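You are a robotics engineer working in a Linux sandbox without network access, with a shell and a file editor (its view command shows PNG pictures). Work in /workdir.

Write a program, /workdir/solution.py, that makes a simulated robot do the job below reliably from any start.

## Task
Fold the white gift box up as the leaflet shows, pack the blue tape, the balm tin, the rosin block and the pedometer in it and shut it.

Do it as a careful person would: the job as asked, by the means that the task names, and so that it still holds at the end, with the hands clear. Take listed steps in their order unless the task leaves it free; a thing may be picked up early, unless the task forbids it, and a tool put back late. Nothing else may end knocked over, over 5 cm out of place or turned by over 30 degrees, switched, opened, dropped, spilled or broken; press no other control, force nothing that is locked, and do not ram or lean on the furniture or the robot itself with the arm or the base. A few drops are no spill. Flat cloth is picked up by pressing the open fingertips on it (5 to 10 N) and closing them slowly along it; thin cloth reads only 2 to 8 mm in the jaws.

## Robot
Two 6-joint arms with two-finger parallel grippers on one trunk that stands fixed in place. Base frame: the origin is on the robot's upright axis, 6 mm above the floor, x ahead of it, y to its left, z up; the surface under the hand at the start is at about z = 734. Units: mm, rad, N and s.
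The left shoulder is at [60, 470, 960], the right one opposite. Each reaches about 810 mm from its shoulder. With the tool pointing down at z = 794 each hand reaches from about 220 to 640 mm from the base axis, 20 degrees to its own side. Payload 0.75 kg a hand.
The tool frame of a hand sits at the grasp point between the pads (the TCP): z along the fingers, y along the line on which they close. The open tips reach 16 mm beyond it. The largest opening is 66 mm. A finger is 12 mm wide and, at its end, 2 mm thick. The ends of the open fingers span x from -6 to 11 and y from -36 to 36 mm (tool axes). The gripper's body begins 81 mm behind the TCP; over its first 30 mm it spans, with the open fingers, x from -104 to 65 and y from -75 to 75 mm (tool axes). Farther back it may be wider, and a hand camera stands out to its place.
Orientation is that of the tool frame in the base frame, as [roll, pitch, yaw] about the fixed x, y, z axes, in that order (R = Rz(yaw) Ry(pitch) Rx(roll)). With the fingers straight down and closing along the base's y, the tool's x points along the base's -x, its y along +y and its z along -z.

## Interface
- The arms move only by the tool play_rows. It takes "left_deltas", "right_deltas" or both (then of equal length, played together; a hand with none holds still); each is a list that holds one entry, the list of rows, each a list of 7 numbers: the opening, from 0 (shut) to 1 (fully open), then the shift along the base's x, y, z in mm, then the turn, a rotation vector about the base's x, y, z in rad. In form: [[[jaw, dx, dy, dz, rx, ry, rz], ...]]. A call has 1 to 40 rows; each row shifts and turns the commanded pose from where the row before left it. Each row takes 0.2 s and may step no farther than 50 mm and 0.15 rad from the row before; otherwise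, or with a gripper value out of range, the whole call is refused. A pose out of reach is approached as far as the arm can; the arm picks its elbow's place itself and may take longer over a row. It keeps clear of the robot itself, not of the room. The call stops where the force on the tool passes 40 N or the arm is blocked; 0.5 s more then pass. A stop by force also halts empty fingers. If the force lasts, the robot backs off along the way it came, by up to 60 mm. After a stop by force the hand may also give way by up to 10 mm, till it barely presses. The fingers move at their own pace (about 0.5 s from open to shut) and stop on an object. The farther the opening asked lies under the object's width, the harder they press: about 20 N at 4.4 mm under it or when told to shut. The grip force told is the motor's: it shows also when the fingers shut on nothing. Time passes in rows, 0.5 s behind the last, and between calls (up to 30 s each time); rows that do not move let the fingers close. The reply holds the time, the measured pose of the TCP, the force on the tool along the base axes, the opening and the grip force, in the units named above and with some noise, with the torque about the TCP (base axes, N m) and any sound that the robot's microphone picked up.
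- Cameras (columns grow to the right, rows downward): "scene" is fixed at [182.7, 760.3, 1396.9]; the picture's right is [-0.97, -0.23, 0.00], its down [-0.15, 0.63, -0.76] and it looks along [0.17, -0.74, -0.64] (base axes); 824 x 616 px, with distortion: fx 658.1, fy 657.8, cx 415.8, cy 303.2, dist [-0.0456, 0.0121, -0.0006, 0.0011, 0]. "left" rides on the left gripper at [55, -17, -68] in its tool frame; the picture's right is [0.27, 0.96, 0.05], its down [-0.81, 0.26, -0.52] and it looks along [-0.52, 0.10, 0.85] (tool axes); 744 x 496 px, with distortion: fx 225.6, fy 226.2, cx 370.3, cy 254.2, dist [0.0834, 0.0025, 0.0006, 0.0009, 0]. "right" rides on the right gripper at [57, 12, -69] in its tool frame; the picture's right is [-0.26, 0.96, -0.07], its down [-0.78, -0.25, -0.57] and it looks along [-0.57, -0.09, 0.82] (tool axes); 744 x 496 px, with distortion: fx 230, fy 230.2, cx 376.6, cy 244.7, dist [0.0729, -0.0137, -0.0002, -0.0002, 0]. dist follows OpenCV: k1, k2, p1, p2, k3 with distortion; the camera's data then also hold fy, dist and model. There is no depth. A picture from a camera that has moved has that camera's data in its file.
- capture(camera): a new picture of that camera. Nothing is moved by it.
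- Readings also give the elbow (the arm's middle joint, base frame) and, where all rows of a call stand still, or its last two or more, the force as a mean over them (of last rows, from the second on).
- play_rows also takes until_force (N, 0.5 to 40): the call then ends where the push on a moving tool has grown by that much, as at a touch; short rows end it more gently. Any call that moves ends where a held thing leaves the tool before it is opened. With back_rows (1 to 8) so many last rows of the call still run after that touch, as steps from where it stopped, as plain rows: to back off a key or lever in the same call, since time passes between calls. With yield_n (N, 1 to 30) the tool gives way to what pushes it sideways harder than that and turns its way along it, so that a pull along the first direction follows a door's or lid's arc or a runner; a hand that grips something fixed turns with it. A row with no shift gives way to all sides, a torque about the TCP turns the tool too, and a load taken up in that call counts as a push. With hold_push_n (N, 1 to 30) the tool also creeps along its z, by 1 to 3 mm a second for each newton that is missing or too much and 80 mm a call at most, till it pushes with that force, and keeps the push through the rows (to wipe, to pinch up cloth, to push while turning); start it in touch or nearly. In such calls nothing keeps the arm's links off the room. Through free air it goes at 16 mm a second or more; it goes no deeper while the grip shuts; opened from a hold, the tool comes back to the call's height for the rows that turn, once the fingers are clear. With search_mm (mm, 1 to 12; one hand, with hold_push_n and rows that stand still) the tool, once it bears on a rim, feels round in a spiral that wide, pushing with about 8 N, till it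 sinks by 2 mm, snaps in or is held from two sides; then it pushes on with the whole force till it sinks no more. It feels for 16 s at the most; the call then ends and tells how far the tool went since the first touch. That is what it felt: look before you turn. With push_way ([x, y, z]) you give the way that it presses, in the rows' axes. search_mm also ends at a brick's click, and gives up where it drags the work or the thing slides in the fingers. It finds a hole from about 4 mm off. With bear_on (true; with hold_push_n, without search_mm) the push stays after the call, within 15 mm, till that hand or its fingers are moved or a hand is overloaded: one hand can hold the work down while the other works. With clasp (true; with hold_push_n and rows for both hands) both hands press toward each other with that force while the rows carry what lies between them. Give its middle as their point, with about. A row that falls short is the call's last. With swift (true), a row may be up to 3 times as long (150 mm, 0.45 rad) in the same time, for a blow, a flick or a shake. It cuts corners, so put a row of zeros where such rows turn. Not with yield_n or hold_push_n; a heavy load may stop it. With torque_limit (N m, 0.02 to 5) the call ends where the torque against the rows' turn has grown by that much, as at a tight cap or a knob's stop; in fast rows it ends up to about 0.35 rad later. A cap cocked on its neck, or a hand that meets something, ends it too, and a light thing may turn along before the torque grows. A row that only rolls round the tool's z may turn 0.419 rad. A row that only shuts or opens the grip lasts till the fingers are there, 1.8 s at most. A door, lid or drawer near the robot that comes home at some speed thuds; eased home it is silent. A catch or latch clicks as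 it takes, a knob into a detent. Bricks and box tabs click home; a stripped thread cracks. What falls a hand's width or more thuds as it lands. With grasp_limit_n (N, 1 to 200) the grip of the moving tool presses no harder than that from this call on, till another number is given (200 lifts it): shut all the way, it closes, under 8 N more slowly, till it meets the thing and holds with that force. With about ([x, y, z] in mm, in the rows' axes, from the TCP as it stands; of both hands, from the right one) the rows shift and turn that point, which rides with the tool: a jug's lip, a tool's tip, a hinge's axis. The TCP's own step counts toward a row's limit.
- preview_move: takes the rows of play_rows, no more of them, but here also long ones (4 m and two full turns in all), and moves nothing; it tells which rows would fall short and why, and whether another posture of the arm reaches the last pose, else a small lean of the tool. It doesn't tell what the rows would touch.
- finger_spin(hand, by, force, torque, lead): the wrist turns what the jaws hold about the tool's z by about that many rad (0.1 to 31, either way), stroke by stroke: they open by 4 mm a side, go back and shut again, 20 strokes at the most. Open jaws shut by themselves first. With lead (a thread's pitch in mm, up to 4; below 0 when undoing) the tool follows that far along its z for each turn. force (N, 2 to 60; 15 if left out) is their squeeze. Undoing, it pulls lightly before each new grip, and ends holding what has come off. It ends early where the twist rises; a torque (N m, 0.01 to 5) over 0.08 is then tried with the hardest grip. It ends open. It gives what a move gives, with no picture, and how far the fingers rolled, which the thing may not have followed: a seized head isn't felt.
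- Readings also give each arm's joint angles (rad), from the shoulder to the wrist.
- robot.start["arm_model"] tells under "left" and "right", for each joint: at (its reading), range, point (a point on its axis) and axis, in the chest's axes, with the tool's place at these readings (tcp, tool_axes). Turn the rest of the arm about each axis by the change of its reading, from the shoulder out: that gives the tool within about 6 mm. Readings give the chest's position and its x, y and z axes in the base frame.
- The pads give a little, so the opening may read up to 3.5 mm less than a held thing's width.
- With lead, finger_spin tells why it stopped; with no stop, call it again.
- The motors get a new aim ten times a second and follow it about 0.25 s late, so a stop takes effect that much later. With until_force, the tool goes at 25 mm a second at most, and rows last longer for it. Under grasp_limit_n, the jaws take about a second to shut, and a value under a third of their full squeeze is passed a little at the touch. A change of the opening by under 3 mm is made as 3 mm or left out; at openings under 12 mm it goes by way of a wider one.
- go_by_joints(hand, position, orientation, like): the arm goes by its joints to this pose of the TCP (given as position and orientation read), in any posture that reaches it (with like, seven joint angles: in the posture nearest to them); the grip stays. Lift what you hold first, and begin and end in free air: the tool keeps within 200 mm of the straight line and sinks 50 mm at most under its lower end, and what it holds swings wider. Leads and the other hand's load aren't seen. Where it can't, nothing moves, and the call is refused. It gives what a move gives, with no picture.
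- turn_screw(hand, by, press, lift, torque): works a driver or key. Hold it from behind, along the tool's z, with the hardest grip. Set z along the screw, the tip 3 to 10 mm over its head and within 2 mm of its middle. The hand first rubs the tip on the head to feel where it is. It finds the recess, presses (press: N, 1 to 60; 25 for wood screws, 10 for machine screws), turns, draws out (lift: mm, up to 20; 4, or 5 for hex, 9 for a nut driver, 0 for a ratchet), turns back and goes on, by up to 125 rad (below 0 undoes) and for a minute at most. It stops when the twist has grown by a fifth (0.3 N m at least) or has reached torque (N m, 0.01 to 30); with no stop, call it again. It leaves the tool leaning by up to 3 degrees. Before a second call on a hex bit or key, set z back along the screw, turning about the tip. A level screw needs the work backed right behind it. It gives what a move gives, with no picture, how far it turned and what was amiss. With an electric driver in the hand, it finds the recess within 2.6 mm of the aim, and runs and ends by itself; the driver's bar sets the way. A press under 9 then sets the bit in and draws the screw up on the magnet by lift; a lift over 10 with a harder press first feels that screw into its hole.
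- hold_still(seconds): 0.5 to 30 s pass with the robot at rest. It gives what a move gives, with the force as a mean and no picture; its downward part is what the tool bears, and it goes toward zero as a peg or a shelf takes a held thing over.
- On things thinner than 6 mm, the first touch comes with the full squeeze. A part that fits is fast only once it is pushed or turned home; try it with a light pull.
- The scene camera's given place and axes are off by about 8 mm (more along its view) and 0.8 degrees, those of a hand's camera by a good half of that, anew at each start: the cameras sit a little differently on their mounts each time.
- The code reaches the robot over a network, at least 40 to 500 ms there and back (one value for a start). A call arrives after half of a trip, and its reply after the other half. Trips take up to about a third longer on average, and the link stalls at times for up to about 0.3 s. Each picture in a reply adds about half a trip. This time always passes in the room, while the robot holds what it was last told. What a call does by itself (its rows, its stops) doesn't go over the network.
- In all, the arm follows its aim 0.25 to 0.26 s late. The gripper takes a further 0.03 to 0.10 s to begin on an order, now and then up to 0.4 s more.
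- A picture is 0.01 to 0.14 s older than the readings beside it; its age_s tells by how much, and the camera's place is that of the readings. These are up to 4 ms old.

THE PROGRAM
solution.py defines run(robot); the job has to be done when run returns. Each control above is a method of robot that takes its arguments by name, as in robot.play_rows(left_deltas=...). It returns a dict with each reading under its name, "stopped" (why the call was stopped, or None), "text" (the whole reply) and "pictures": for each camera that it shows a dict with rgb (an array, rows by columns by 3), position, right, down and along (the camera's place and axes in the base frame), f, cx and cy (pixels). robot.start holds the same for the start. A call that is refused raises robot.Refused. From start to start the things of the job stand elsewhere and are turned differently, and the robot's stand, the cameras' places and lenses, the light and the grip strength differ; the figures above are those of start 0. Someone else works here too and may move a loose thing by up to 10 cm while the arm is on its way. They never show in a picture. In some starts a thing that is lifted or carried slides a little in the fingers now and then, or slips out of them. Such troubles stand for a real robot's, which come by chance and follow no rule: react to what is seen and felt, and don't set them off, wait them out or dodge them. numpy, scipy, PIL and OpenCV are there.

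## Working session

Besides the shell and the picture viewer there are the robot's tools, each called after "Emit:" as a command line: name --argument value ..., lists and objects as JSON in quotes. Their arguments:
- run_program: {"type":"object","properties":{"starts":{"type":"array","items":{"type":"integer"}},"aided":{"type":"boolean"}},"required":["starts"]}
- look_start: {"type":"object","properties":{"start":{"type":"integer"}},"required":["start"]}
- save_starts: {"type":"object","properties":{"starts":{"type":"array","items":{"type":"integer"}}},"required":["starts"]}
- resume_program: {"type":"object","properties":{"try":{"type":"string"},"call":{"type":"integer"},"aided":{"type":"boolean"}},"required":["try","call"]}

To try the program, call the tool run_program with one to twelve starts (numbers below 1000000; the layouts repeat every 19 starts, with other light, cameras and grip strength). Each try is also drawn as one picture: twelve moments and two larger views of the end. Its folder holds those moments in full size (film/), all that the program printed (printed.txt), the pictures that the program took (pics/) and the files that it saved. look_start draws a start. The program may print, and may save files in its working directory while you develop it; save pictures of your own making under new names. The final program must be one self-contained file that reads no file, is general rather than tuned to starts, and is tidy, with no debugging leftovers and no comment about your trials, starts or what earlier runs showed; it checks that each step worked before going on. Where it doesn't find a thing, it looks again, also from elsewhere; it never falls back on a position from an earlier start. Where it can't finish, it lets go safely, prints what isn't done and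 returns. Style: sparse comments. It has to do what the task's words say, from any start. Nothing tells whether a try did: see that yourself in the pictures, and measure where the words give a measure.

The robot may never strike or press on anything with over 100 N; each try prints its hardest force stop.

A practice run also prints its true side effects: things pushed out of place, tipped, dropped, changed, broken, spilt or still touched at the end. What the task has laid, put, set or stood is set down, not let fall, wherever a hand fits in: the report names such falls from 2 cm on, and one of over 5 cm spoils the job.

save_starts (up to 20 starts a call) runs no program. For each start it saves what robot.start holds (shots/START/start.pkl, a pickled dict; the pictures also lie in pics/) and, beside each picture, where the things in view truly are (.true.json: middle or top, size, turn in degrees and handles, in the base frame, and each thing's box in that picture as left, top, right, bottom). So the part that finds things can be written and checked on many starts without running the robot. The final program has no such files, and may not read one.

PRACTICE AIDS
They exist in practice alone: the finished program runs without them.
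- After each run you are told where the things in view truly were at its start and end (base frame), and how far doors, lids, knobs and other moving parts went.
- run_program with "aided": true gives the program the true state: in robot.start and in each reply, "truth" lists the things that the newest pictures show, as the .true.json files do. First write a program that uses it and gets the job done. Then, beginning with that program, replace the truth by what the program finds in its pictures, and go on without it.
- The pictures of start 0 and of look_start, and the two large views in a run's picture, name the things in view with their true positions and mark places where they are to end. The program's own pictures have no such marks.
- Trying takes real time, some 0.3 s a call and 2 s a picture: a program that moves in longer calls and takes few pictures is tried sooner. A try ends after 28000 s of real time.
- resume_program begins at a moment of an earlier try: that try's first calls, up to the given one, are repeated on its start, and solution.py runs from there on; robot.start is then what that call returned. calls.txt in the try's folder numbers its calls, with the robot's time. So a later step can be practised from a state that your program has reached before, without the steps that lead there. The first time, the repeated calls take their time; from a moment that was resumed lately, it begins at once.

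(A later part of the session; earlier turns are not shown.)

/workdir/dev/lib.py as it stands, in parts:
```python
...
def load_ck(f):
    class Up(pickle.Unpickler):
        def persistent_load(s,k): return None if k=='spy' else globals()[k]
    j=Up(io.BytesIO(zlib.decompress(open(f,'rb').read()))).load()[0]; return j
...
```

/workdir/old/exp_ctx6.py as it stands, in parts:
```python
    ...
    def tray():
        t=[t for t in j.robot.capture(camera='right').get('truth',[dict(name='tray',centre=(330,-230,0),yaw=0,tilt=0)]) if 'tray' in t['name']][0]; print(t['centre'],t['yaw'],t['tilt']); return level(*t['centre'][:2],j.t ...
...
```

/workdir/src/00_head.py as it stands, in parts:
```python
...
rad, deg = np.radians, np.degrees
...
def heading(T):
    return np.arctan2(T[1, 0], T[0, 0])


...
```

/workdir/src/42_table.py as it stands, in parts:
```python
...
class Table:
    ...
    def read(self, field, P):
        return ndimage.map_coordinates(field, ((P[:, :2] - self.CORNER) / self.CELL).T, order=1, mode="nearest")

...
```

```bash
cd /workdir && cat src/60_folds.py
```

```text
# ---------------------------------------------------------------- folding

WALL = 48.1


def edge(r, angle):
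    """Where the outer face of a folded panel is at r from its crease, as x and z of the crease's frame."""
    return (rot(Y * rad(angle)) @ (-r, 0, -CARD / 2))[::2]


def pad(C, x, z, jaw, out, spin, tilt, along=0):
    """The outer finger's tip at a point of a crease's frame, leaning out and tilted along the crease."""
    p = vec(x, along, z)
    return C @ turn(p, Y, -out) @ turn(p, X, -tilt) @ tool(p + X * jaw / 2, spin), abs(jaw)


def onward(start, angles):
    return [start] + [angle for angle in angles if angle > start + 4]


def sign(name):
    return 1 if "right" in name else -1


class Folder(Observer):
    """The strokes that fold the card. Each gives options for the working hand and for the one that holds the box.

    A crease springs back to about 0.6 of the angle it was bent to, so panels are bent far past their place."""

    attempt = 0

    def holds(self, arm, spots, goals=(), **later):
        def path(spot, spin, lean):
            stops = [standing(arm, apply(T, (*spot, CARD / 2)), spin, lean) for T in (self.box.place, *goals)]
            return [above(stops[0], 60), *stops]

        card = np.vstack([self.box.balls(), self.box.folded(**later).balls()])
        return options(arm, path, spots, SPINS, LEANS, cost=lambda spot, spin, lean: (spin / 900) ** 2,
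                       avoid=card[card[:, 2] > self.ground + 25], upright=0.5)

    def hover(self, option):
        other = self.other(option.arm)
        if not other.busy and clearance(option.balls, self.body(other)) < 35:
            self.park(other)
        self.goto(option.arm, *option.path()[0])
        option.arm.busy = True

    def hold(self, option, force):
        arm = option.arm
        self.hover(option)
        if not self.other(arm).busy:
            self.glance(self.other(arm))
        stop = option.path()[1]
        self.near(arm, stop[0], 10)
        self.work(arm, stop, (*stop, -Z * force))

    def stroke(self, option, holder=None):
        arm = option.arm
        if holder:
            self.hold(holder, 19)
        self.hover(option)
        self.glance(arm)
        self.perform(option)
        if self.other(arm).busy:
            self.leave(self.other(arm))

    def perform(self, option, path=None):
        """Play an option's path. Where that fails, the hand goes back the way it came."""
        arm, path = option.arm, path or option.path()
        try:
            self.near(arm, path[1][0], 8)
            for acts, part in groupby(path[1:], callable):
                for act in part if acts else [partial(self.work, arm, *part, step=option.step)]:
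                    act()
        except Failed:
            stops = [stop[:2] for stop in path if not callable(stop)]
            reached = np.argmin([np.dot(gap(arm.at, T), (1, 50)) + i / 2 for i, (T, _) in enumerate(stops)])
            self.work(arm, *stops[:max(reached, 1)][::-1], step=6)
            raise
        self.release(arm)

    def drag(self, goal):
        """Slide the open card by pressing on it with both hands, or with one where the other does not reach."""
        spots = [(0, -160), (-40, -110), (40, -110)] if self.box.angles["front"] < 4 else [(0, -30), (0, 0)]
        try:
            pair = self.choose(self.holds(self.left, [(0, 160), (0, 220), (0, 280)], goals=[goal]),
                               self.holds(self.right, spots, goals=[goal]), limit=2)
        except Failed:
            pair = self.choose([o for arm in self.arms for o in self.holds(arm, [(0, -50), (0, -20)], goals=[goal])])
            self.park(self.other(pair[0].arm))
        paths, count = {}, int(max(gap(o.stops[1][0], o.stops[2][0])[0] for o in pair) / 5) + 2
        for option in pair:
            self.hold(option, 9)
            _, (A, _), (B, _) = option.path()
            way = unit(B[:3, 3] - A[:3, 3])
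            B, force = shift(*way * 7) @ B, way * 4 - Z * 9
            paths[option.arm] = option.arm.line([(blend(A, B, t), 0, force) for t in np.linspace(0, 1, count)], 8)
        self.play(paths, False)
        for arm in paths:
            self.work(arm, arm.target)
            self.leave(arm)
        self.box.place = goal

    def pinches(self, arm, grips, motion, jaw, **traits):
        """Options that pinch an upright edge and slide the thing it belongs to."""
        def path(grip, spin, lean):
            T = grip @ pose(rot(Y * rad(lean)) @ rot(Z * rad(spin)))
            return [above((T, jaw), 50), (T, jaw), partial(self.grip, arm, 0), (T, 0), (motion @ T, 0),
                    partial(self.grip, arm, jaw), above((motion @ T, jaw), 55)]

        return options(arm, path, grips, (0, 180), (0, -20, 20), step=6, **traits)

    def carry(self, goal):
        """Slide the box by its double front wall, or by its near side where that is out of reach."""
        def by(grip, cost):
            return [option for arm in self.arms[::-1] for option in self.pinches(
                arm, [self.box.place @ grip], goal @ inv(self.box.place), 36, cost=lambda *_: cost)]

        self.stroke(*self.choose(by(tool((0, -83, 28)), 0) + by(tool((-81.5, -20, 28), 90), 1)))
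        self.box.place = goal

    def start_side(self, arm, name):
        """Pin a flat side and lift the rest of the blank by its far edge."""
        other = "left side" if name == "right side" else "right side"
        flat = other == "right side"

        def path(spin, tilt):
            C = self.box.crease(name) @ pose(rot(Z * np.pi))
            x, z = edge(WALL, self.box.angles[other]) + (-163, CARD / 2)
            inward, start = C[:3, 0], deg(np.arctan2(z, -x))
            below = z if flat else 0.8 * z
            down = pad(C, x - 4, z - below - CARD / 2 * flat, OPEN, 6, spin, tilt)
            arc = [pad(C, *edge(np.hypot(x, z), start + t) - (0, below), 58, 6, spin, tilt)[0]
                   for t in (0, 1, 3, 6, 10, 15, 20, 26, 34, 41, 30, 20)]
            off = shift(*inward * -8) @ arc[-1], OPEN
            return [above(down, 60), down, (*down, -Z * 4 * flat),
                    partial(self.work, arm, (arc[0], 30, inward * 5 - Z * 3 * flat), step=30,
                            grasp_limit_n=5 + 3 * self.attempt),
                    partial(self.grip, arm, 30), *[(T, 30, inward * 5 + Z * 2) for T in arc[1:]],
                    partial(self.work, arm, off, grasp_limit_n=200), above(off, 40)]

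        tilts = (0, -15, 15, -25, 25) if self.box.angles[other] > 8 else (0,)
        return options(arm, path, (90, -90), tilts, step=3, upright=2), self.holds(self.other(arm), [(sign(name) * 89, 0)])

    def side_options(self, arm, name, path):
        spots = product((0, -20 * sign(name)), (-20 * sign(name), -40 * sign(name)))
        return options(arm, path, (90, -90), (0, -15, -30, -40), (0, -25), step=3), self.holds(self.other(arm), spots)

    def fold_side(self, arm, name):
        def path(*posture):
            C, start = self.box.crease(name), self.box.angles[name]

            def at(t, off=0):
                if t > 90:
                    return pad(C, *edge(WALL - 10, t), 50, 0, *posture)
                (x, z), out = edge(WALL, t), np.interp(t, (60, 90), (12, 0))
                below = min(z + 1 + 6 * np.sin(rad(posture[1])), 10)
                return pad(C, x + below * np.tan(rad(out)) - off, z - below, 50, out, *posture)

            fold = [(*at(t), C[:3, 0] * 6 * max(np.sin(rad(t)), t < 90) + Z * 3.6 * np.cos(rad(t)))
                    for t in onward(start, (25, 35, 45, 60, 75, 90, 105, 120, 135, 145, 152, 160))]
            return [above(at(start, 6), 60), at(start, 6), *fold, partial(self.dwell, 10),
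                    *map(at, (140, 120, 100, 80, 70)), above(at(70), 45)]

        return self.side_options(arm, name, path)

    def straighten_side(self, arm, name):
        def path(*posture):
            C = self.box.crease(name)
            start, end = (pad(C, edge(WALL, t)[0], 34, 40, 0, *posture) for t in (self.box.angles[name] - 15, 96))
            return [above(start, 40), start, (*end, C[:3, 0] * (3 + 2 * self.attempt)), partial(self.dwell, 5),
                    start, above(start, 40)]

        return self.side_options(arm, name, path)

    def fold_ear(self, arm, name):
        s, f = sign(name), -1 if "front" in name else 1

        def path(spin, tilt, early):
            def at(t):
                cos, sin = np.cos(rad(t)), np.sin(rad(t))
                p = s * (82.5 + 1.5 * cos - 48 * sin), f * (83 + 48 * cos + 7 * sin), 11
                lean = s * np.interp(t, (80, 145), (4, -15)), f * tilt * np.interp(t, (-10, 60), (early, 1))
                return self.box.place @ tool(p, spin, lean) @ shift(0, 18 * s * np.sign(spin), 0), 36

            fold = [at(t) for t in onward(self.box.angles[name] - 18, (-10, 0, *range(15, 136, 15), 145))]
            return [above(fold[0], 55), *fold, partial(self.dwell, 5), *map(at, (120, 95, 70, 60)), above(at(60), 60)]

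        return (options(arm, path, (90, -90), (17, 25, 35), (0, 1), upright=0,
                        cost=lambda spin, tilt, early: ((tilt - 25) / 30) ** 2),
                self.holds(self.other(arm), [(0, 0), (0, -f * 20), (0, -f * 40)]))

    def on_side(self, grip, spin, lean, tipped=0, jaw=0):
        """The fingers at a point of a side wall, with the box tipped over its front crease."""
        return self.box.place @ tool(apply(turn(crease("front")[:3, 3], X, tipped), grip), spin, (0, lean)), jaw

    def start_front(self, arm, name):
        """Pin the flat front wall, and tip the box up over that crease by one of its sides."""
        def path(grip, spin, lean):
            def at(part, jaw=0):
                return self.on_side(grip, spin, np.interp(part, (0, 1), lean), part * (45 + 5 * self.attempt), jaw)

            return [above(at(0, 30), 50), at(0, 30), partial(self.pinch, arm),
                    *[(*at(part), Z * 2) for part in (0.1, 0.25, 0.5, 0.75, 1)], partial(self.dwell, 3),
                    at(0.75), at(0.55), partial(self.leave, self.other(arm), 70),
                    at(0.25), at(0), partial(self.grip, arm, 30), above(at(0, 30), 50)]

        return (options(arm, path, [(82.5, 20, 25), (82.5, 50, 25)], (90, -90), product((20, 0), (-15, 0)), step=6,
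                        upright=0, cost=lambda grip, spin, lean: (35 - np.ptp(lean)) / 100),
                self.holds(self.other(arm), [(0, -103)]))

    def roll_front(self, arm, name):
        """Raise the front wall, bend it over between the fingers, and squeeze until its tabs click."""
        def path(*posture):
            C, start = self.box.crease("front"), self.box.angles["front"] - 8
            inward = C[:3, 0]

            def at(x, z, out, jaw):
                return pad(C, x, z, -jaw, out, *posture)

            under = at(*edge(112, start), 45, 0)
            up = [(*at(*edge(88, t), 45, 0), inward * 3) for t in onward(start, (40, 55, 70, 90))]
            over = [(*at(*stop), inward * 3 - Z * force) for *stop, force in (
                (17, 84, 42, 26, 2), (33, 72, 38, 44, 4), (39, 54, 27, 52, 5), (38, 38, 14, 50, 6),
                (33, 24, 6, 41, 6), (28, 14, 0, 31, 4), (26, 6, -5, 31, 2))]
            rock = [partial(self.work, arm, (*at(3.5, 7, out, 0), inward * -8)) for out in (-5, 4, -5, 4, -5)]
            return [above(under, 60), under, *up, *over, partial(self.grip, arm, 0), *rock, at(3.5, 7, 0, 0),
                    partial(self.grip, arm, 30), (at(3.5, 77, 0, 0)[0], 30)]

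        return (options(arm, path, (90, -90), (0, -12, 12, -24, 24), upright=1.4),
                self.holds(self.other(arm), [(0, 0), (0, 30), (0, 60)]))

    def raise_lid(self, arm, name):
        """Tip the box forward by a side so that the other hand gets under the lid, then hold it while the lid goes up."""
        def lift(out, *posture):
            C, top = self.box.crease("back"), 120 + 8 * self.attempt

            def at(t, r=228):
                lid = self.box.folded(back=min(t, 90), lid=max(t - 90, 0)).frame("lid")
                return pad(C, *apply(inv(C) @ lid, (0, 86.6 + r, -2.5))[::2], 0, out, *posture)

            return [above(at(3, 270), 60), at(3, 270), *map(at, np.linspace(3.5, top, 10)),
                    partial(self.dwell, 10), *map(at, (105, 90, 75, 60, 45)), at(45, 275), above(at(45, 275), 60)]

        def tip(y, spin, lean, tipped=tuple, flat=tuple):
            def at(t, jaw=0):
                return self.on_side((-81.5, y, 14), spin, lean - t, t, jaw)

            other = self.other(arm)
            return [above(at(0, 30), 55), at(0, 30), partial(self.pinch, other), *map(at, (8, 16, 24 + 4 * self.attempt)),
                    tipped, at(12), (*at(0), -Z * 7), flat, at(0), partial(self.grip, other, 30), above(at(0, 30), 55)]

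        return (options(self.other(arm), tip, (-20, 0), (90, -90), (-5, -15, -25), step=6, upright=0.5,
                        avoid=self.box.folded(back=90, lid=30).balls(["lid", "left wing", "flap"])),
                options(arm, lift, (35, 45), (90, -90), (0, -15, 15), step=8))

    def tip_and_lift(self, tip, lift):
        self.hover(lift)
        self.hover(tip)
        self.glance(tip.arm)
        stops = lift.path()
        self.perform(tip, tip.path(partial(self.move, lift.arm, *stops[1:3]), partial(self.perform, lift, stops[1:])))

    def bend(self, arm, name):
        """Pinch a wing or the flap and turn it about its crease, with the fingers slanted along the crease."""
        flap = name == "flap"
        top = 121 if flap else 153 + 4 * self.attempt

        def path(spin, slant):
            back = self.box.angles["back"]

            def at(t, jaw=0, out=0):
                box = self.box.folded(back=np.interp(t, (0.6 * top, top), (back, 16)) if flap else back)
                T = pose(np.c_[-X, Z, Y], (-26, 0 if flap else -34 * sign(name), 0))
                T = T @ pose(rot(Y * rad(-slant)) @ rot(Z * rad(spin))) @ shift(0, 0, -out)
                return box.crease(name) @ turn(vec(0, 0, 0), Y, t) @ T, jaw

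            start = self.box.angles[name]
            return [at(start, 36, 55), at(start, 36), partial(self.pinch, arm), *map(at, np.linspace(start, top, 11)),
                    partial(self.dwell, 8), *map(at, np.linspace(top, 0.62 * top, 4)),
                    partial(self.grip, arm, 20), at(0.62 * top, 20, 55)]

        slants = (90, 75, 105, 60, 120) if flap else [90 - sign(name) * s for s in (62, 57)]
        return (options(arm, path, (0, 180), slants, step=3, upright=0),
                self.holds(self.other(arm), [(0, 0), (0, -30)]))

    def pinch(self, arm):
        self.grip(arm, 0)
        if arm.width < 0.8:
            raise Failed("the fingers shut on nothing")

    def on_lid(self, back, lid, r, spin, tilt, off=0):
        lean = np.interp(back + lid, (40, 90, 150, 180), (70, 50, 25, 10))
        off += CARD / 2 + 6 * abs(np.sin(rad(180 - back - lid - lean)))
        p = apply(Box(np.eye(4)).folded(back=back, lid=lid).frame("lid"), (0, 134.4 + r, -off))
        return self.box.place @ tool(p, spin, (tilt, lean)), 0

    def astride_lid(self, lid, spin, tilt, lean=35):
        """One finger on the lid, and the other behind the back wall, where it keeps the box from sliding."""
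        p = (inv(self.box.place) @ self.on_lid(90, lid, 45, spin, tilt)[0])[:3, 3]
        jaw = (86 - p[1]) / np.cos(rad(35))
        return self.box.place @ tool(p, spin, (tilt, lean)) @ shift(0, jaw / 2 * np.cos(rad(spin)), 0), jaw

    def at_front(self, y, z, spin, tilt, lean):
        return self.box.place @ tool((0, y, z), spin, (tilt, -lean)), 0

    def on_flap(self, lid, flap, *posture):
        p = apply(Box(np.eye(4)).folded(back=90, lid=lid, flap=flap).frame("flap"), (0, 322.5, -CARD))
        return self.at_front(*p[1:], *posture)

    def closings(self):
        def lower(*posture):
            back, lid = self.box.angles["back"], self.box.angles["lid"]
            way = [(back + 10, lid, 150), (60, 15, 130), (75, 20, 90), (85, 25, 50), (90, 35, 45), (90, 50, 45)]
            way = way * int(lid < 30) + [(90, 64, 45)]
            return [*[self.on_lid(back, lid, way[0][2], *posture, off) for off in (50, 25)],
                    *[(*self.on_lid(*stop, *posture), -Z * 4 * (stop[1] > 30)) for stop in way],
                    *[(*self.astride_lid(64, *posture, lean), -Z * 4) for lean in (14, 24, 35)]]

        def tuck(*posture):
            wait = self.at_front(-99, 42, *posture)
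            return [above(wait, 40), wait, self.at_front(-89.5, 42, *posture), self.at_front(-108, 42, *posture),
                    self.at_front(-108, 116, *posture), self.on_flap(64, 35, *posture), self.on_flap(79, 104, *posture)]

        def tilted(spin, tilt, lean=48):
            return (tilt / 60) ** 2 + abs(lean - 48) / 25

        return (options(self.left, lower, (0, 180), (0, -15, 15, -30), cost=tilted, upright=0),
                options(self.right, tuck, (0, 180), (0, -15, 15, -30), (40, 48, 56), cost=tilted, upright=0))

    def close_lid(self, lower, tuck):
        """The left hand pushes the lid down while the right one stops the box, then tucks the flap in."""
        def press(lid, *force):
            return *self.astride_lid(lid, *lower.path.args), -vec(0, *force)

        def push(lid, flap):
            return *self.on_flap(lid, flap, *tuck.path.args), vec(0, 6, -1) * (flap > 80)

        left, right = self.arms
        self.hover(tuck)
        self.glance(right)
        stops = tuck.path()
        self.near(right, stops[1][0])
        self.work(right, stops[2])
        self.hover(lower)
        self.work(left, *lower.path()[1:], step=5)
        tips = apply(inv(self.box.place) @ left.at, np.outer((-0.5, 0.5), Y * left.width))
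        _, y, z = tips[tips[:, 1].argmin()] - (0, 86.6, WALL)
        lid = deg(np.arctan2(-y, z)) + 2
        self.work(right, *stops[3:5], push(lid, 30), step=8)
        self.work(right, *[push(lid, flap) for flap in (55, 73, 92, 114)])
        for lid in np.linspace(lid, 79, 4)[1:]:
            self.play({left: left.line([press(lid, 3, 4)], 1), right: right.line([push(lid, 114)], 3)}, False)
        self.work(right, self.at_front(-100, 72, *tuck.path.args))
        self.work(left, press(90, 0, 13))
        self.dwell(15)
        self.leave(right, 40)
        self.leave(left, 80)
```

```bash
cd /workdir && cat src/70_job.py src/80_run.py; cat dev/harness.py; cat tmp/s10.py
```

```text
# ---------------------------------------------------------------- the job

# A fold is done once its panel stands at the least angle; after tells what angles the stroke usually leaves.
Fold = namedtuple("Fold", "stroke hand panel least after play", defaults=[Folder.stroke])

FRONT = [Fold(Folder.start_side, "left", "left side", 6, {"left side": 13}),
         Fold(Folder.start_side, "right", "right side", 6, {"right side": 10, "left side": 20}),
         Fold(Folder.fold_side, "right", "left side", 68, {"left side": 87, "left front ear": -18, "left back ear": -18}),
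         Fold(Folder.fold_side, "left", "right side", 68, {"right side": 87, "right front ear": -12, "right back ear": -12}),
         Fold(Folder.fold_ear, "right", "left front ear", 76, {"left front ear": 86}),
         Fold(Folder.fold_ear, "right", "right front ear", 76, {"right front ear": 86}),
         Fold(Folder.straighten_side, "right", "left side", 84, {"left side": 87}),
         Fold(Folder.straighten_side, "left", "right side", 84, {"right side": 87}),
         Fold(Folder.start_front, "left", "front", 14, {"front": 22}),
         Fold(Folder.roll_front, "right", "inner", 80, {"front": 90, "top": 82, "inner": 97})]
BACK = [Fold(Folder.fold_ear, "left", "left back ear", 76, {"left back ear": 87}),
        Fold(Folder.fold_ear, "left", "right back ear", 76, {"right back ear": 87}),
        Fold(Folder.raise_lid, "left", "back", 30, {"back": 42, "lid": 12}, Folder.tip_and_lift)]
LID = [Fold(Folder.bend, "left", "right wing", 84, {"right wing": 89}),
       Fold(Folder.bend, "left", "left wing", 84, {"left wing": 89}),
       Fold(Folder.bend, "left", "flap", 62, {"flap": 70, "back": 24})]
SPOTS = (35, 35), (-35, 35), (35, -33), (-35, -33)


class Job(Folder):
    STAGES = {"find_blank": "finding the box", "map_table": "finding the tray", "make_room": "laying the box out",
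              "recalibrate": "measuring the box", "fold_front": "folding the sides and the front",
              "fold_back": "folding the back", "fold_lid": "folding the wings and the flap",
              "pack": "packing the goods", "return_tray": "putting the tray back", "shut": "shutting the lid"}

    def crowding(self, P, trays):
        """The cost of having the box's low points P close to other things."""
        rooms = [self.table.read(self.table.to_things, P)] + [outside(apply(inv(T), P), TRAY) for T in trays]
        return 3 * sum(tight(room.min(), 25) for room in rooms)

    def choices(self, fold):
        return fold.stroke(self, getattr(self, fold.hand), fold.panel)

    def burdens(self, folds, trays, more=()):
        """What makes it hard to do the folds, and more strokes, where the box is."""
        now, P = self.box, self.box.balls()[:, :3]
        yield self.crowding(P[P[:, 2] < self.ground + 20], trays) + 3 * tight(P[:, 0].min() - TRUNK_X, 25)
        yield 3 * tight(self.table.read(self.table.to_edge, now.place[None, :3, 3])[0] - 94, 25)
        for fold in folds:
            if self.box.angles[fold.panel] < fold.least:
                yield self.weigh(*self.choices(fold))[1]
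                self.box = self.box.folded(**fold.after)
        for stroke in more:
            yield self.weigh(*stroke())[1]

    def station(self, wish, *work):
        """The place near the wished one with the least burden for the work, and its cost."""
        now, tried = self.box, set()
        best, least = np.zeros(3), np.inf
        for steps in np.multiply.outer((3, 1), [0 * X, X, Y, Z, -X, -Y, -Z]):
            while least > 0.9 and (fresh := [offset for offset in best + steps if tuple(offset) not in tried]):
                offset = fresh[0]
                tried.add(tuple(offset))
                self.box = Box(shift(*offset[:2] * 10, 0) @ wish @ pose(rot(Z * offset[2] * 0.05)), now.angles)
                if (cost := sum_below(self.burdens(*work), least) + (norm(offset) / 7) ** 2) < least:
                    best, least, place = offset, cost, self.box.place
        self.box = now
        return place, least

    def wish(self, x, y, yaw):
        return level(x, y, self.box.place[2, 3], rad(yaw))

    def bring_box(self, goal, within):
        for _ in range(4):
            mm, angle = gap(self.box.place, goal)
            if max(mm, 200 * angle) < within:
                return
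            with self.trial():
                (self.carry if self.box.angles["inner"] > 70 else self.drag)(goal)
            self.observe(("back", "lid") if self.box.angles["back"] > 5 else ())

    def make_ready(self, folds, more=()):
        """Bring the box back where it has strayed far, and shift it where the next stroke would be cramped."""
        self.bring_box(self.site, 45)
        for _ in range(3):
            now = self.box
            burden, self.box = sum(self.burdens(folds, [self.tray], more)), now
            if burden < 2:
                return
            site, least = self.station(now.place, folds, [self.tray], more)
            if least > burden - 1:
                return
            self.site = site
            self.bring_box(site, 8)

    def move_tray(self, goal):
        def crowded(grip, *_):
            return tight(min(good.distance(grip[:3, 3]) for good in loose), 30) if loose else 0

        loose = [good for good in self.goods if not good.packed]
        for tries in range(4):
            self.find_tray()
            mm, angle = gap(self.tray, goal)
            if max(mm, 100 * angle) < 15 + 6 * tries:
                return
            if loose:
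                self.find_goods(loose, self.tray)
            P, along, _ = rim(TRAY - 2, 12, TRAY_FLOOR + 0.5, 30)
            grips = [self.tray @ tool(p, deg(np.arctan2(a[1], a[0]))) for p, a in zip(P, along)]
            grips.sort(key=lambda T: abs(np.cross(T[:3, 3] - self.tray[:3, 3], goal[:3, 3] - self.tray[:3, 3])[2]))
            with self.trial():
                option, = self.choose(self.pinches(self.right, grips[:10], goal @ inv(self.tray), 22, cost=crowded))
                self.hover(option)
                self.perform(option)
                self.tray = goal
        raise Failed("the tray would not slide")

    def make_room(self):
        wish = self.wish(382, 90, 8)
        self.site, cost = self.station(wish, FRONT, [self.tray])
        site, least = self.station(wish, FRONT, [])
        if cost > least + 2.5:
            self.site, card, outline = site, Box(site).balls()[:, :3], rim(TRAY, 12, 0)[0]

            def unfit(T):
                rooms = [self.table.read(field, apply(T, outline)) for field in (self.table.to_edge, self.table.to_things)]
                return (self.crowding(card, [T]) + tight(np.min(rooms), 30)
                        + norm(T[:2, 3] - (400, -250)) / 300)

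            self.move_tray(min((shift(x, y, 0) @ self.tray for x in range(-150, 151, 15) for y in range(-360, 0, 15)), key=unfit))
        self.observe()
        self.bring_box(self.site, 20)

    def recalibrate(self):
        self.survey.new_place(self.box.place)
        self.calibrate_arms()

    def fold(self, folds):
        """Do the first fold that is not as it should be, until all are."""
        def due(i):
            missed = any(tries[k] >= max(tries[i], 1) for k in range(i + 1, len(folds)) if folds[k].panel == folds[i].panel)
            return self.box.angles[folds[i].panel] < max(folds[i].least * (1 - 0.025 * tries[i]), 25 * missed)

        names, tries = list(dict.fromkeys(name for fold in folds for name in fold.after)), [0] * len(folds)
        while True:
            self.observe(names)
            if (i := next(filter(due, range(len(folds))), None)) is None:
                return
            fold, self.attempt = folds[i], tries[i]
            if self.attempt == 4:
                raise Failed(f"the {fold.panel} would not fold")
            tries[i] += 1
            self.make_ready([fold])
            with self.trial():
                fold.play(self, *self.choose(*self.choices(fold)))
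                self.box = self.box.folded(**fold.after)

    def fold_front(self):
        self.fold(FRONT)

    def fold_back(self):
        self.site, _ = self.station(self.wish(400, 45, 12), BACK, [self.tray])
        self.bring_box(self.site, 15)
        self.fold(BACK)

    def fold_lid(self):
        self.site, _ = self.station(self.wish(390, 45, 20), LID, [self.tray])
        self.bring_box(self.site, 15)
        self.fold(LID)

    def transfers(self, good, spot):
        """Options that pick a good up and lay it on a spot in the box, with the same lean at both ends."""
        others = [other for other in self.goods if other is not good and not other.packed]

        def jaw(spin):
            return min(OPEN, 16 + (good.width if good.round or spin % 180 else 2 * good.half[1]))

        def path(spin, lean, turned):
            L = pose(rot(Y * rad(lean)))
            pick = good.place @ tool((0, 0, 7), spin) @ L, jaw(spin)
            lay = self.box.place @ tool((*spot, 7 + CARD / 2), turned) @ L, jaw(spin) - 7
            return [(pick[0] @ shift(0, 0, -70), pick[1]), pick, lay, above(lay, 65)]

        def crowded(spin, *_):
            fingers = apply(good.place @ tool((0, 0, 0), spin), [(0, s * (jaw(spin) / 2 + 4), 0) for s in (-1, 1)])
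            return sum(2 * tight(other.distance(fingers).min(), 20) for other in others) + (jaw(spin) - jaw(90)) / 10

        spins = range(0, 360, 20 if good.round else 90)
        return options(self.right, path, spins, (0, -15, 15, -25, 25, -35, 35), (0, 90, 180, 270), cost=crowded, smooth=False),

    def transfer(self, good, option):
        arm = option.arm
        self.hover(option)
        place = good.find(self.look(arm), self.ground + TRAY_FLOOR)
        if place is None or gap(place, good.place)[0] > 12:
            raise Failed(f"the {good.name} has moved")
        good.place[:3, 3] = place[:3, 3]
        _, (A, _), (B, jaw), _ = option.path()
        self.near(arm, A)
        self.grip(arm, 0)
        width = arm.width
        if not good.width - 7 < width < jaw + 3:
            raise Failed(f"the {good.name} is not in the fingers")
        ways = []
        for t in np.linspace(0, 1, 12):
            p, q = blend(A, B, t)[:3, 3], arm.joints(A) * (1 - t) + arm.joints(B) * t
            height = np.interp(outside(apply(inv(self.box.place), p), 88), (60, 110), (66, 36))
            ways.append(pose(arm.fk(q + arm.offset)[:3, :3], p + Z * height))
        self.move(arm, ways[0])
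        self.swing(arm, [arm.joints(T) for T in ways[1:]], 0)
        if abs(arm.width - width) > 6:
            raise Failed(f"the {good.name} has slipped")
        self.near(arm, B, 10)
        self.work(arm, B)
        self.grip(arm, width + 11)
        self.leave(arm, 70)

    def check_packed(self, good):
        self.find_goods([good], self.box.place, self.tray)
        spot = apply(inv(self.box.place), good.place[:3, 3])[:2]
        good.packed = tuple(spot) if outside(spot, 64) < 0 else None

    def free_spot(self):
        taken = [good.packed for good in self.goods if good.packed]
        return max(SPOTS, key=lambda spot: min([55, *(abs(vec(*spot) - other).max() for other in taken)]))

    def pack(self):
        self.find_goods(self.goods, self.tray)
        for good in self.goods:
            for _ in range(4):
                spot = self.free_spot()
                self.observe(("back", "lid"))
                self.make_ready([], [partial(self.transfers, good, spot)])
                self.find_goods([other for other in self.goods if not other.packed], self.tray, self.box.place)
                with self.trial():
                    self.transfer(good, *self.choose(*self.transfers(good, spot)))
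                self.check_packed(good)
                if good.packed:
                    break
            else:
                raise Failed(f"the {good.name} could not be laid in the box")

    def shut(self):
        for tries in range(5):
            self.observe(("back", "lid", "flap"))
            if self.box.angles["back"] + self.box.angles["lid"] > 176:
                return
            if tries == 4:
                raise Failed("the lid would not stay shut")
            if tries:
                self.fold(LID[:2])
            self.make_ready([], [self.closings])
            with self.trial():
                self.close_lid(*self.choose(*self.closings()))
                self.box = self.box.folded(back=88, lid=93, flap=87)

    def return_tray(self):
        home = self.table.tray
        if self.tray is home:
            return
        self.observe(("back", "lid"))
        wishes = [shift(0, mm, 0) @ self.box.place for mm in range(0, 400, 10)]
        wish = min(wishes, key=lambda T: self.crowding(apply(T, GRIDS["floor"]), [home]))
        self.site, _ = self.station(wish, [], [home], [self.closings])
        self.bring_box(self.site, 10)
        self.move_tray(home)



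def run(robot):
    job, todo = Job(robot), dict(Job.STAGES)
    try:
        for stage in Job.STAGES:
            getattr(job, stage)()
            del todo[stage]
    except (Failed, robot.Refused) as trouble:
        job.let_go()
        print(f"Stopped: {trouble}. Not done: {', '.join(todo.values())}.")
    for arm in job.arms:
        with suppress(Failed, robot.Refused):
            job.park(arm)

import pickle, base64, zlib, io, traceback, time, sys
np.set_printoptions(precision=1,suppress=True,linewidth=200)
SHORT={'left side':'Ls','right side':'Rs','left front ear':'Lf','right front ear':'Rf','left back ear':'Lb','right back ear':'Rb','front':'F','top':'T','inner':'I','back':'B','lid':'lid','left wing':'Lw','right wing':'Rw','flap':'flap'}
LONG={'front wall':'front','wall top':'top','inner wall':'inner','back wall':'back','left lid wing':'left wing','right lid wing':'right wing','lid flap':'flap','':'floor'}
MOCK='MOCK' in globals(); JOB=[]; DATA=[]; BRIEF=[]; LOGF=open('log.txt','w')
f0=lambda v:','.join(f'{x:.0f}' for x in v)
def log(*a): print(f'#{JOB[0].robot.n}' if JOB else '',*a,file=LOGF,flush=True)
def brief(s): BRIEF.append(s); log('>>',s)
def xyyaw(T): return f0([*T[:2,3],deg(heading(T))])
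def show(b): return f'({xyyaw(b.place)}) '+' '.join(f'{s}={b.angles[n]:.0f}' for n,s in SHORT.items() if abs(b.angles[n])>1.5)
class Spy:
    def __init__(s,robot): s.r=robot; s.start=robot.start; s.Refused=robot.Refused; s.n=0; s.keys=set(robot.start)|{'taken'}; s.truth={}; s.raw=None
    def __getattr__(s,k):
        f=getattr(s.r,k)
        def g(**kw):
            s.n+=1
            try: r=f(**kw)
            except s.Refused as e: s.n-=1; log('   ',k,'refused',str(e)[:100]); raise
            if k=='capture': s.truth.update({t['name']:t for t in r.get('truth',[])}); s.raw=r['pictures'][kw['camera']]
            else: s.truth={}
            if k=='play_rows':
                j=JOB[0]; o=''
                for a in j.arms:
                    a.read(r)
                    if a.busy and j.box:
                        R=j.box.place; p=apply(inv(R),a.at[:3,3])
                        o+=f" {a.name[0]}({f0(p[:2])},{p[2]:.1f})e({f0(p-apply(inv(R),a.target[:3,3]))})w{a.width:.0f}F({f0(a.push@R[:3,:3])}){norm(r[a.name+'_wrist_force']):.0f}"
                if o: log('      ',o)
            for l in r['text'].splitlines():
                if k!='capture' and l.split(':')[0] not in s.keys and 'allow a turn' not in l and 'stops so far' not in l and '_mean ' not in l: log('   [',l[:150],']')
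            return r
        return g
class Pk(pickle.Pickler):
    def persistent_id(s,o):
        if isinstance(o,Spy): return 'spy'
        if isinstance(o,type) and o.__module__==Spy.__module__: return o.__name__
def true_box(job,names=()):
    """true box in the true frame"""
    spy=job.robot
    for more in (0,1):
        b=Box(np.eye(4),getattr(job,'tb',job.box).angles); got=[]; seen=set()
        for t in spy.truth.values():
            n=LONG.get(t['name'][15:],t['name'][15:])
            if t['name'].startswith('white gift box') and n in PANELS: b.angles[n]=t.get('now',0); seen.add(n); got+=[(n,t['centre'])]*(n not in ('lid','flap','left wing','right wing'))
        if more or (len(got)>3 and set(names)<=seen): break
        spy.capture(camera='scene')
    if len(got)<3: return None
    def mid(n):
        o=np.array(PANELS[n][3]); return np.r_[(o.min(0)+o.max(0))/2,0]-Y*1.5*(n=='inner')
    P=np.array([apply(b.frame(n),mid(n)) for n,_ in got]); Q=np.array([c for _,c in got]); p,q=P-P.mean(0),Q-Q.mean(0)
    R=rot(Z*np.arctan2(np.cross(p,q)[:,2].sum(),(p*q)[:,:2].sum())); b.place=pose(R,Q.mean(0)-R@P.mean(0)); b.place[2,3]=job.box.place[2,3]
    b.seen=seen; job.tb=b; return b
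def wrap(cls,name):
    def deco(f):
        old=getattr(cls,name); setattr(cls,name,lambda *a,**k:f(old,*a,**k))
    return deco
AIDED=lambda j:'truth' in j.robot.start or bool(j.robot.truth)
@wrap(Observer,'picture')
def _(old,j,arm=None):
    v=old(j,arm); v.raw={**j.robot.raw,'rgb':int(np.asarray(j.robot.raw['rgb']).sum())}; return v
@wrap(View,'calibrate')
def _(old,v,*a): v.cal=a; old(v,*a)
def tracked(old,j,views,names,kind,tr):
    if MOCK: return j.box
    t0=time.process_time(); est=None if OPT.get('truth')=='only' else old(); t0=time.process_time()-t0
    tb=true_box(j,names) if AIDED(j) else None
    if tb:
        if getattr(j,'regauge',True): j.gauge=j.box.place@inv(tb.place); j.regauge=False; log('gauge',j.box.place[:2,3]-tb.place[:2,3],deg(heading(j.gauge)).round(1))
        tb=Box(j.gauge@tb.place,{n:tb.angles[n] if n in tb.seen else (est or j.box).angles[n] for n in PANELS})
    DATA.append(dict(n=j.robot.n,kind=kind,prior=Box(j.box.place,j.box.angles).__dict__,names=list(names),true=tb and tb.__dict__.copy(),est=est and est.__dict__.copy(),views=[(v.raw,v.cal) for v in views]))
    o=f'{kind} '+(show(tb or est) if tb or est else 'LOST')
    if tb and 'only'!=OPT.get('truth'):
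        o+=' | LOST' if not est else f' | err {est.place[:2,3]-tb.place[:2,3]} {deg(heading(est.place)-heading(tb.place)):.1f} '+' '.join(f'{s}{est.angles[n]-tb.angles[n]:+.0f}' for n,s in SHORT.items() if abs(est.angles[n]-tb.angles[n])>2.5)
    log(o,'q',*getattr(tr,'q',''))
    return (tb or est or j.box) if OPT.get('truth') else est
@wrap(Tracker,'refine')
def _(old,t,*a):
    r=old(t,*a); t.q=r[1:]; return r
@wrap(Tracker,'search')
def _(old,t): return tracked(lambda:old(t),JOB[0],t.views,t.names,'see',t)
@wrap(Tracker,'follow')
def _(old,t): return tracked(lambda:old(t),JOB[0],t.views,(),'  glance',t)
if MOCK: Tracker.__init__=lambda t,v,tab,prior,names=():t.__dict__.update(views=v,names=names)
@wrap(Observer,'touch')
def _(old,j,arm):
    v=old(j,arm); j.regauge=True; log('calibrated',arm.name,j.survey.sound,abs(j.survey.misses).max().round(1),len(j.survey.sightings),arm.offset*1000,arm.mount[3:],f'z {j.survey.z:.1f} rms {np.sqrt(np.mean(j.survey.misses**2)):.2f}',np.array(j.survey.places)); return v
def why(j,os,cost):
    s=f'cost {cost:.2f}'
    for o in os:
        m=np.minimum(o.q-o.arm.limits[:,0],o.arm.limits[:,1]-o.q).min(0)
        s+=f' | {o.arm.name[0]} j{m.argmin()} {m.min():.2f} room {j.room(o.balls):.0f} '+str([a for a in o.path.args if not isinstance(a,np.ndarray)]).replace(' ','')
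    return s+(f' | apart {clearance(os[0].balls,os[1].balls):.0f}' if len(os)>1 else '')
@wrap(Planner,'choose')
def _(old,j,*lists,limit=4):
    os,cost=j.weigh(*lists); name=os[0].path.func.__qualname__.split('.')[1]
    if name!='watch' or cost>1.5: log('=====',name,why(j,os,cost))
    if name not in ('watch','touch'): BRIEF.append(name.split('_')[0][:5]+(f'({cost:.1f})' if cost>1.5 else ''))
    if cost>limit: raise Failed('no room')
    return os
@wrap(Job,'station')
def _(old,j,*a):
    t0=time.process_time(); r=old(j,*a); brief(f'[{xyyaw(r[0])} c{r[1]:.1f}]'); log(f'{time.process_time()-t0:.0f}s'); return r
@wrap(Planner,'let_go')
def _(old,j):
    e=sys.exc_info()[1]; brief(f'!#{j.robot.n} {str(e)[:75]}!'); log(' > '.join(f'{t.name}' for t in traceback.extract_tb(e.__traceback__))); old(j)
@wrap(Job,'observe')
def _(old,j,*a):
    if sys._getframe(2).f_code.co_name in ('fold','pack','shut'): checkpoint(j)
    old(j,*a)
@wrap(Good,'find')
def _(old,g,view,z):
    T=old(g,view,z); t=JOB[0].robot.truth.get(g.name); log('   ',g.name,T is not None and xyyaw(T),t and f0([*t['centre'],t['yaw'],t['tilt']])); return T
@wrap(Observer,'find_tray')
def _(old,j):
    old(j); t=j.robot.truth.get('gift goods tray'); log('tray',xyyaw(j.tray),t and f0([*t['centre'],t['yaw']]))
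def checkpoint(job):
    if MOCK: return
    with open(f'ck_{job.robot.n}.pkl','wb') as f:
        b=io.BytesIO(); Pk(b).dump((job,job.robot.n)); f.write(zlib.compress(b.getvalue()))
Table.__getstate__=lambda t:{**t.__dict__,'to_edge':t.to_edge.round().astype('f4'),'to_things':np.minimum(t.to_things,80).round().astype('f4')}
def run(robot):
    spy=Spy(robot)
    if STATE:
        class Up(pickle.Unpickler):
            def persistent_load(s,k): return spy if k=='spy' else globals()[k]
        job,spy.n=Up(io.BytesIO(zlib.decompress(base64.b64decode(STATE)))).load()
    else: job=Job(spy); job.stage='find_blank'
    JOB.append(job); stages=list(Job.STAGES)
    try:
        if 'exp' in OPT: globals()[OPT['exp']](job)
        for job.stage in stages[stages.index(job.stage):stages.index(OPT.get('to',stages[-1]))+1]:
            log('########',job.stage); getattr(job,job.stage)()
        for a in job.arms: job.park(a)
        brief('DONE')
    except Exception as e:
        brief(f'FAIL #{spy.n} '+'>'.join(f'{t.name}:{t.lineno}' for t in traceback.extract_tb(e.__traceback__)[1:] if t.name not in ('_','<lambda>'))+' '+repr(e)[:100])
    print(' '.join(BRIEF)[-900:]); pickle.dump(DATA,open('data.pkl','wb'))
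exec(open('/workdir/dev/lib.py').read().replace("open(f).read() for","open(f).read().replace('        return best[1] if best[0] >= min(needed','        print(\"needed\",needed,best[0]); return best[1] if best[0] >= min(needed') for"))
import sys,traceback
for run in sys.argv[1:]:
    j=load_ck(max(glob.glob(f'/workdir/runs/{run}/ck_*.pkl'),key=lambda s:int(s.split('_')[-1][:-4])))
    for a in j.arms:
        f=sorted(glob.glob(f'/workdir/runs/{run}/pics/*_{a.name}.png'))[-1]; a.q=a.goal=run_view(run,f,j).q; a.jaw=a.width=66; print(a.name,a.at[:3,3],a.q.round(2).tolist(),a.busy)
    print('apart',clearance(j.body(j.left),j.body(j.right)))
    def sw(a,w,jaw): print('swing',a.name); a.q=a.goal=w[-1]
    j.swing=sw
    try: j.watch(j.right,j.tray,290,[*product((-10, 0, -25), (0, -15, -30))])
    except Failed as e: print(e)
```

```bash
cd /workdir && cat dev/lib.py && cat tmp/s7.py && ls runs | tail -30 && tail -25 runs/070_start21/log.txt
```

```text
import glob, pickle, numpy as np
exec(''.join(open(f).read() for f in sorted(glob.glob('/workdir/src/*.py'))))
np.set_printoptions(precision=1,suppress=True,linewidth=200)
def start(s): return pickle.load(open(f'/workdir/shots/{s}/start.pkl','rb'))
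import json
def truth(s):
    tr={}
    for f in glob.glob(f'/workdir/shots/{s}/pics/*.true.json'):
        for t in json.load(open(f))['things']: tr[t['name']]=t
    tr.setdefault('gift goods tray',dict(centre=[503,-223,tr['white gift box']['centre'][2]+4],yaw=0))
    return tr
def views(run):
    d=pickle.load(open(f'/workdir/runs/{run}/views.pkl','rb')); o=[]
    for v in d['views']:
        w=View.__new__(View); w.__dict__.update(v); w.rgb=cv2.imdecode(v['rgb'],1).astype(np.float32); w.red=w.rgb[...,0]; o.append(w)
    return d['box'],o
def calibrated(run):
    B,vs=views(run); col={}
    for v in vs:
        a,b=(v.at(v.rgb,apply(B,BLANK[0]+BLANK[2]*o)) for o in (-8,12)); lit=(a[:,0]>1.15*b[:,0])&(b[:,1]>70)
        col.setdefault(v.name,[]).extend(zip(a[lit],b[lit]))
    for v in vs: p=np.array(col[v.name]); v.calibrate(v.camera,*np.median(p/p[...,1:2],0))
    return B,vs
def drawmap(t,extra=()):
    im=np.zeros((*t.SIZE,3),np.uint8); im[t.to_edge>0]=(90,160,90); im[t.to_things<0]=(220,220,220)
    px=lambda P:np.int32((P[:,:2]-t.CORNER)/t.CELL)[:,::-1].copy()
    if t.tray is not None: cv2.polylines(im,[px(apply(t.tray,rim(TRAY,12,0)[0]))],True,(0,255,255))
    for P in extra: cv2.polylines(im,[px(P)],True,(0,0,255))
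    return im[::-1,::-1]
OUT=np.insert(np.array(HALF_OUTLINE),2,0,1); OUT=np.vstack([OUT,OUT[::-1]*(-1,1,1)])
import io, zlib, os
def load_ck(f):
    class Up(pickle.Unpickler):
        def persistent_load(s,k): return None if k=='spy' else globals()[k]
    j=Up(io.BytesIO(zlib.decompress(open(f,'rb').read()))).load()[0]; return j
def table_of(s):
    fs=[f for f in glob.glob('/workdir/runs/*/ck_[0-9]*.pkl') if int(f.split('start')[1].split('/')[0])%19==s%19]
    if fs: return load_ck(max(fs)).table
    if os.path.exists(f'/workdir/runs/060_start{s}'): B,vs=calibrated(f'060_start{s}'); return Table(vs,B)
    tr=truth(s); t=Table.__new__(Table); t.z=tr['white gift box']['centre'][2]-1.5; at=lambda n:level(*tr[n]['centre'][:2],t.z,rad(tr[n]['yaw']))
    t.cells=np.insert(np.moveaxis(np.indices(t.SIZE),0,-1)*t.CELL+t.CORNER,2,t.z,-1); t.tray=at('gift goods tray'); t.to_edge=np.full(t.SIZE,99.)
    foot=outside(apply(inv(at('gift box leaflet')@shift(0,60,0)),t.cells),vec(215,132))<0 if 'gift box leaflet' in tr else outside(apply(inv(at('white gift box')@shift(362,100,0)),t.cells),vec(132,215))<0
    t.to_things=t.depth(~foot); t.leaflet=t.leaning_sheet(t.cells[foot]); return t
import functools
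@functools.lru_cache(None)
def sums(run):
    f=f'/workdir/runs/{run}/sums.pkl'
    if not os.path.exists(f): pickle.dump({int(cv2.imread(p).sum()):p for p in glob.glob(f'/workdir/runs/{run}/pics/*.png')},open(f,'wb'))
    return pickle.load(open(f,'rb'))
def mkbox(d): return d and Box(d['place'],d['angles'])
def records(run):
    out=[]
    for r in pickle.load(open(f'/workdir/runs/{run}/data.pkl','rb')):
        r.update(run=run,prior=mkbox(r['prior']),true=mkbox(r['true']),est=mkbox(r['est']),kind=r['kind'].strip()); out.append(r)
    return out
def rviews(r):
    vs=[]
    for raw,cal in r['views']:
        f=sums(r['run'])[raw['rgb']]; v=View({**raw,'rgb':cv2.imread(f)[...,::-1]}); v.calibrate(*cal); v.file=f; vs.append(v)
    return vs
SHORT={'left side':'Ls','right side':'Rs','left front ear':'Lf','right front ear':'Rf','left back ear':'Lb','right back ear':'Rb','front':'F','top':'T','inner':'I','back':'B','lid':'lid','left wing':'Lw','right wing':'Rw','flap':'flap'}
def show(b): return ' '.join(f'{s}={b.angles[n]:.0f}' for n,s in SHORT.items() if abs(b.angles[n])>1.5)
def wire(im,v,box,col,sc=1):
    for n in PANELS:
        o=np.insert(np.array(PANELS[n][3],float),2,0,1); P=np.vstack([np.linspace(a,b,8) for a,b in zip(o,np.roll(o,-1,0))])
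        cv2.polylines(im,[np.int32((v.pixels(apply(box.frame(n),P))+.5)*sc*16-8)],True,col,1,cv2.LINE_AA,4)
def picture(v,sc=1):
    return cv2.resize((255*np.clip(v.colour[...,::-1]/255,0,1)**0.7).astype(np.uint8),None,fx=sc,fy=sc)
def sheet(ims,cols,out='/workdir/tmp/a.png'):
    ims=list(ims)
    while len(ims)%cols: ims.append(ims[0]*0)
    cv2.imwrite(out,np.vstack([np.hstack(ims[i:i+cols]) for i in range(0,len(ims),cols)]))
def run_view(run,f,job=None):
    job=job or load_ck(max(glob.glob(f'/workdir/runs/{run}/ck_*.pkl'),key=lambda s:int(s.split('_')[-1][:-4])))
    f=f if '/' in f else f'/workdir/runs/{run}/pics/{f}.png'; d=json.load(open(f[:-3]+'json')); arm=getattr(job,f[:-4].split('_')[-1])
    v=View({**d,'rgb':cv2.imread(f)[...,::-1]},arm); v.q=arm.ik(camera_pose(d)@inv(arm.bracket)); return job.survey.calibrated(v)

_refine=Tracker.refine
def _r(t,*a):
    r=_refine(t,*a); t.q=tuple(map(int,r[1:])); return r
Tracker.refine=_r
exec(open('/workdir/dev/lib.py').read())
import sys
j=load_ck(sys.argv[1]); j.box=Box(j.box.place)
def why(j,os,cost):
    s=f'cost {cost:.2f}'
    for o in os:
        m=np.minimum(o.q-o.arm.limits[:,0],o.arm.limits[:,1]-o.q); i=m.min(1).argmin(); m=m.min(0)
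        s+=f' | {o.arm.name[0]} j{m.argmin()} {m.min():.2f}@{i}/{len(o.q)} room {j.room(o.balls):.0f} '+str([a for a in o.path.args if not isinstance(a,np.ndarray)]).replace(' ','')
    return s+(f' | apart {clearance(os[0].balls,os[1].balls):.0f}' if len(os)>1 else '')
old=Job.weigh
def w(s,*l):
    r=old(s,*l); print('  ',r[0][0].path.func.__qualname__.split('.')[1],why(s,*r)); return r
Job.weigh=w
for p in sys.argv[2:]:
    x,y,a=map(float,p.split(',')); j.box=Box(j.wish(x,y,a)); print(p,np.round(list(j.burdens(FRONT,[j.tray])),1))
sheet([cv2.resize(drawmap(j.table,[apply(j.box.place,OUT)]),None,fx=2,fy=2)],1)
066_start15
066_start2
066_start4
066_start7
066_start9
067_start9
068_start20
068_start22
068_start24
068_start25
068_start27
068_start29
068_start30
068_start31
068_start32
068_start33
068_start35
068_start37
070_start19
070_start21
070_start22
070_start23
070_start24
070_start25
070_start26
070_start28
070_start32
070_start33
070_start34
070_start36
#646   glance (382,9,19) Ls=90 Rs=89 Lf=90 Rf=90 Lb=87 Rb=89 F=90 T=80 I=99 B=42 lid=9 Lw=89 Rw=89 flap=-23 | err [ 0.6 -1.2] 0.1  q 236 155 291
#647         r(-2,-31,8.8)e(-1,-1,-3)w0F(-1,-0,2)10
#648         r(-1,-29,10.5)e(-1,1,-1)w0F(-0,-0,1)15
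#649         r(-1,-30,0.9)e(-1,0,-1)w0F(-1,-0,-18)29
#650         r(-1,-30,1.0)e(-1,0,-1)w0F(-1,0,-18)28
#651   glance (382,8,19) Ls=90 Rs=89 Lf=90 Rf=90 Lb=87 Rb=89 F=90 T=80 I=99 B=42 lid=9 Lw=89 Rw=89 flap=-19 | err [ 1.2 -2.1] 0.0  q 153 117 288
#652         l(0,257,171.3)e(-2,1,-2)w36F(2,2,1)12 r(-1,-28,0.9)e(-1,0,-1)w0F(-1,-0,-18)27
#653         l(2,255,175.2)e(0,-0,2)w36F(-1,-2,-1)9 r(-1,-28,0.9)e(-1,0,-1)w0F(-1,-0,-18)28
#654         l(2,255,172.2)e(0,-0,-2)w36F(0,5,3)11 r(-1,-28,0.9)e(-1,0,-1)w0F(-1,-0,-18)27
#655         l(3,255,175.8)e(1,-1,2)w36F(-1,-3,-1)8 r(-1,-28,0.9)e(-1,0,-1)w0F(-1,-0,-18)27
#656         l(-1,248,169.0)e(-1,-0,-1)w36F(1,6,3)12 r(-1,-28,0.9)e(-1,0,-1)w0F(-1,-0,-18)27
#657         l(-0,248,169.1)e(-0,-1,-1)w2F(1,9,4)11 r(-1,-28,0.9)e(-1,0,-1)w0F(-1,-0,-18)26
#658         l(-1,226,163.6)e(-1,-34,67)w2F(-8,67,-68)5 r(-1,-28,0.9)e(-1,0,-1)w0F(-1,-0,-18)27
#659         l(-0,260,98.1)e(-0,1,2)w2F(-0,-1,-0)24 r(-1,-28,0.9)e(-1,0,-1)w0F(-1,0,-18)26
#661         l(1,215,174.4)e(1,0,-2)w2F(-0,-1,1)6 r(-1,-28,0.9)e(-1,0,-1)w0F(-1,0,-18)26
#662         l(2,215,176.8)e(2,0,-0)w20F(-2,-0,0)9 r(-1,-28,0.9)e(-1,0,-1)w0F(-1,0,-18)26
#663         l(16,185,218.8)e(2,1,-1)w20F(-1,-1,1)25 r(-1,-28,1.0)e(-1,0,-1)w0F(-1,0,-18)26
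#665         r(-1,-26,64.3)e(-1,2,3)w0F(-0,-1,-1)11
#671 see (381,6,19) Ls=90 Rs=89 Lf=90 Rf=90 Lb=86 Rb=88 F=90 T=80 I=99 B=27 lid=12 Lw=89 Rw=88 flap=70 | err [ 0.6 -2.1] 0.1  q 618 321 708
#671 ######## pack
#671 ===== watch cost 47.12 | r j2 -0.21 room 18 [np.float64(0.0),(-10,-15)]
#671 ===== watch cost 47.12 | r j2 -0.21 room 25 [np.float64(-150.0),(-10,-15)]
#671 ===== watch cost 47.06 | r j2 -0.21 room 16 [np.float64(60.0),(0,0)]
#671 ===== watch cost 46.93 | r j2 -0.21 room 29 [np.float64(150.0),(-10,0)]
#671 >> FAIL #671 pack:1902>find_goods:1316 Failed('the rosin block was not found')
```

```bash
cd /workdir && cat > tmp/s11.py <<'E'
exec(open('/workdir/dev/lib.py').read())
import sys
for run in sorted(glob.glob('/workdir/runs/070_*')+glob.glob('/workdir/runs/068_*')):
    cks=glob.glob(f'{run}/ck_*.pkl')
    if not cks: continue
    j=load_ck(min(cks,key=lambda s:int(s.split('_')[-1][:-4])))
    print(run[-12:],j.table.tray[:2,3].round(),deg(heading(j.table.tray)).round(),j.tray[:2,3].round(),deg(heading(j.tray)).round())
E
python3 tmp/s11.py
```

```text
/068_start20 [ 270. -335.] -48.0 [ 270. -335.] -48.0
/068_start22 [ 410. -240.] -24.0 [ 410. -240.] -24.0
/068_start24 [405. -40.] 42.0 [ 540. -220.] 44.0
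/068_start25 [ 340. -270.] -14.0 [ 340. -270.] -14.0
/068_start27 [ 425. -225.] 12.0 [ 425. -225.] 12.0
/068_start29 [ 450. -145.] 38.0 [ 415. -265.] 38.0
/068_start30 [ 410. -260.] -34.0 [ 410. -260.] -34.0
/068_start31 [ 420. -155.] -60.0 [ 405. -245.] -60.0
/068_start32 [ 470. -270.] -8.0 [ 470. -270.] -8.0
/068_start33 [ 405. -230.] 0.0 [ 405. -230.] 0.0
/068_start35 [ 370. -355.] -76.0 [ 370. -355.] -76.0
/068_start37 [ 505. -225.] -28.0 [ 400. -255.] -28.0
/070_start19 [ 305. -255.] -90.0 [ 305. -255.] -90.0
/070_start21 [345. 790.] 0.0 [345. 790.] 0.0
/070_start22 [ 410. -240.] -24.0 [ 410. -240.] -24.0
/070_start23 [365. 795.] 0.0 [365. 795.] 0.0
/070_start24 [405. -40.] 42.0 [ 530. -220.] 44.0
/070_start25 [ 340. -270.] -14.0 [ 340. -270.] -14.0
/070_start26 [ 370. -305.] 48.0 [ 370. -305.] 48.0
/070_start28 [ 515. -165.] 20.0 [ 415. -235.] 18.0
/070_start32 [ 470. -270.] -8.0 [ 470. -270.] -8.0
/070_start33 [ 405. -230.] 0.0 [ 405. -230.] 0.0
/070_start34 [475. -95.] -10.0 [ 440. -240.] -10.0
/070_start36 [ 510. -225.] 0.0 [ 510. -225.] 0.0
```

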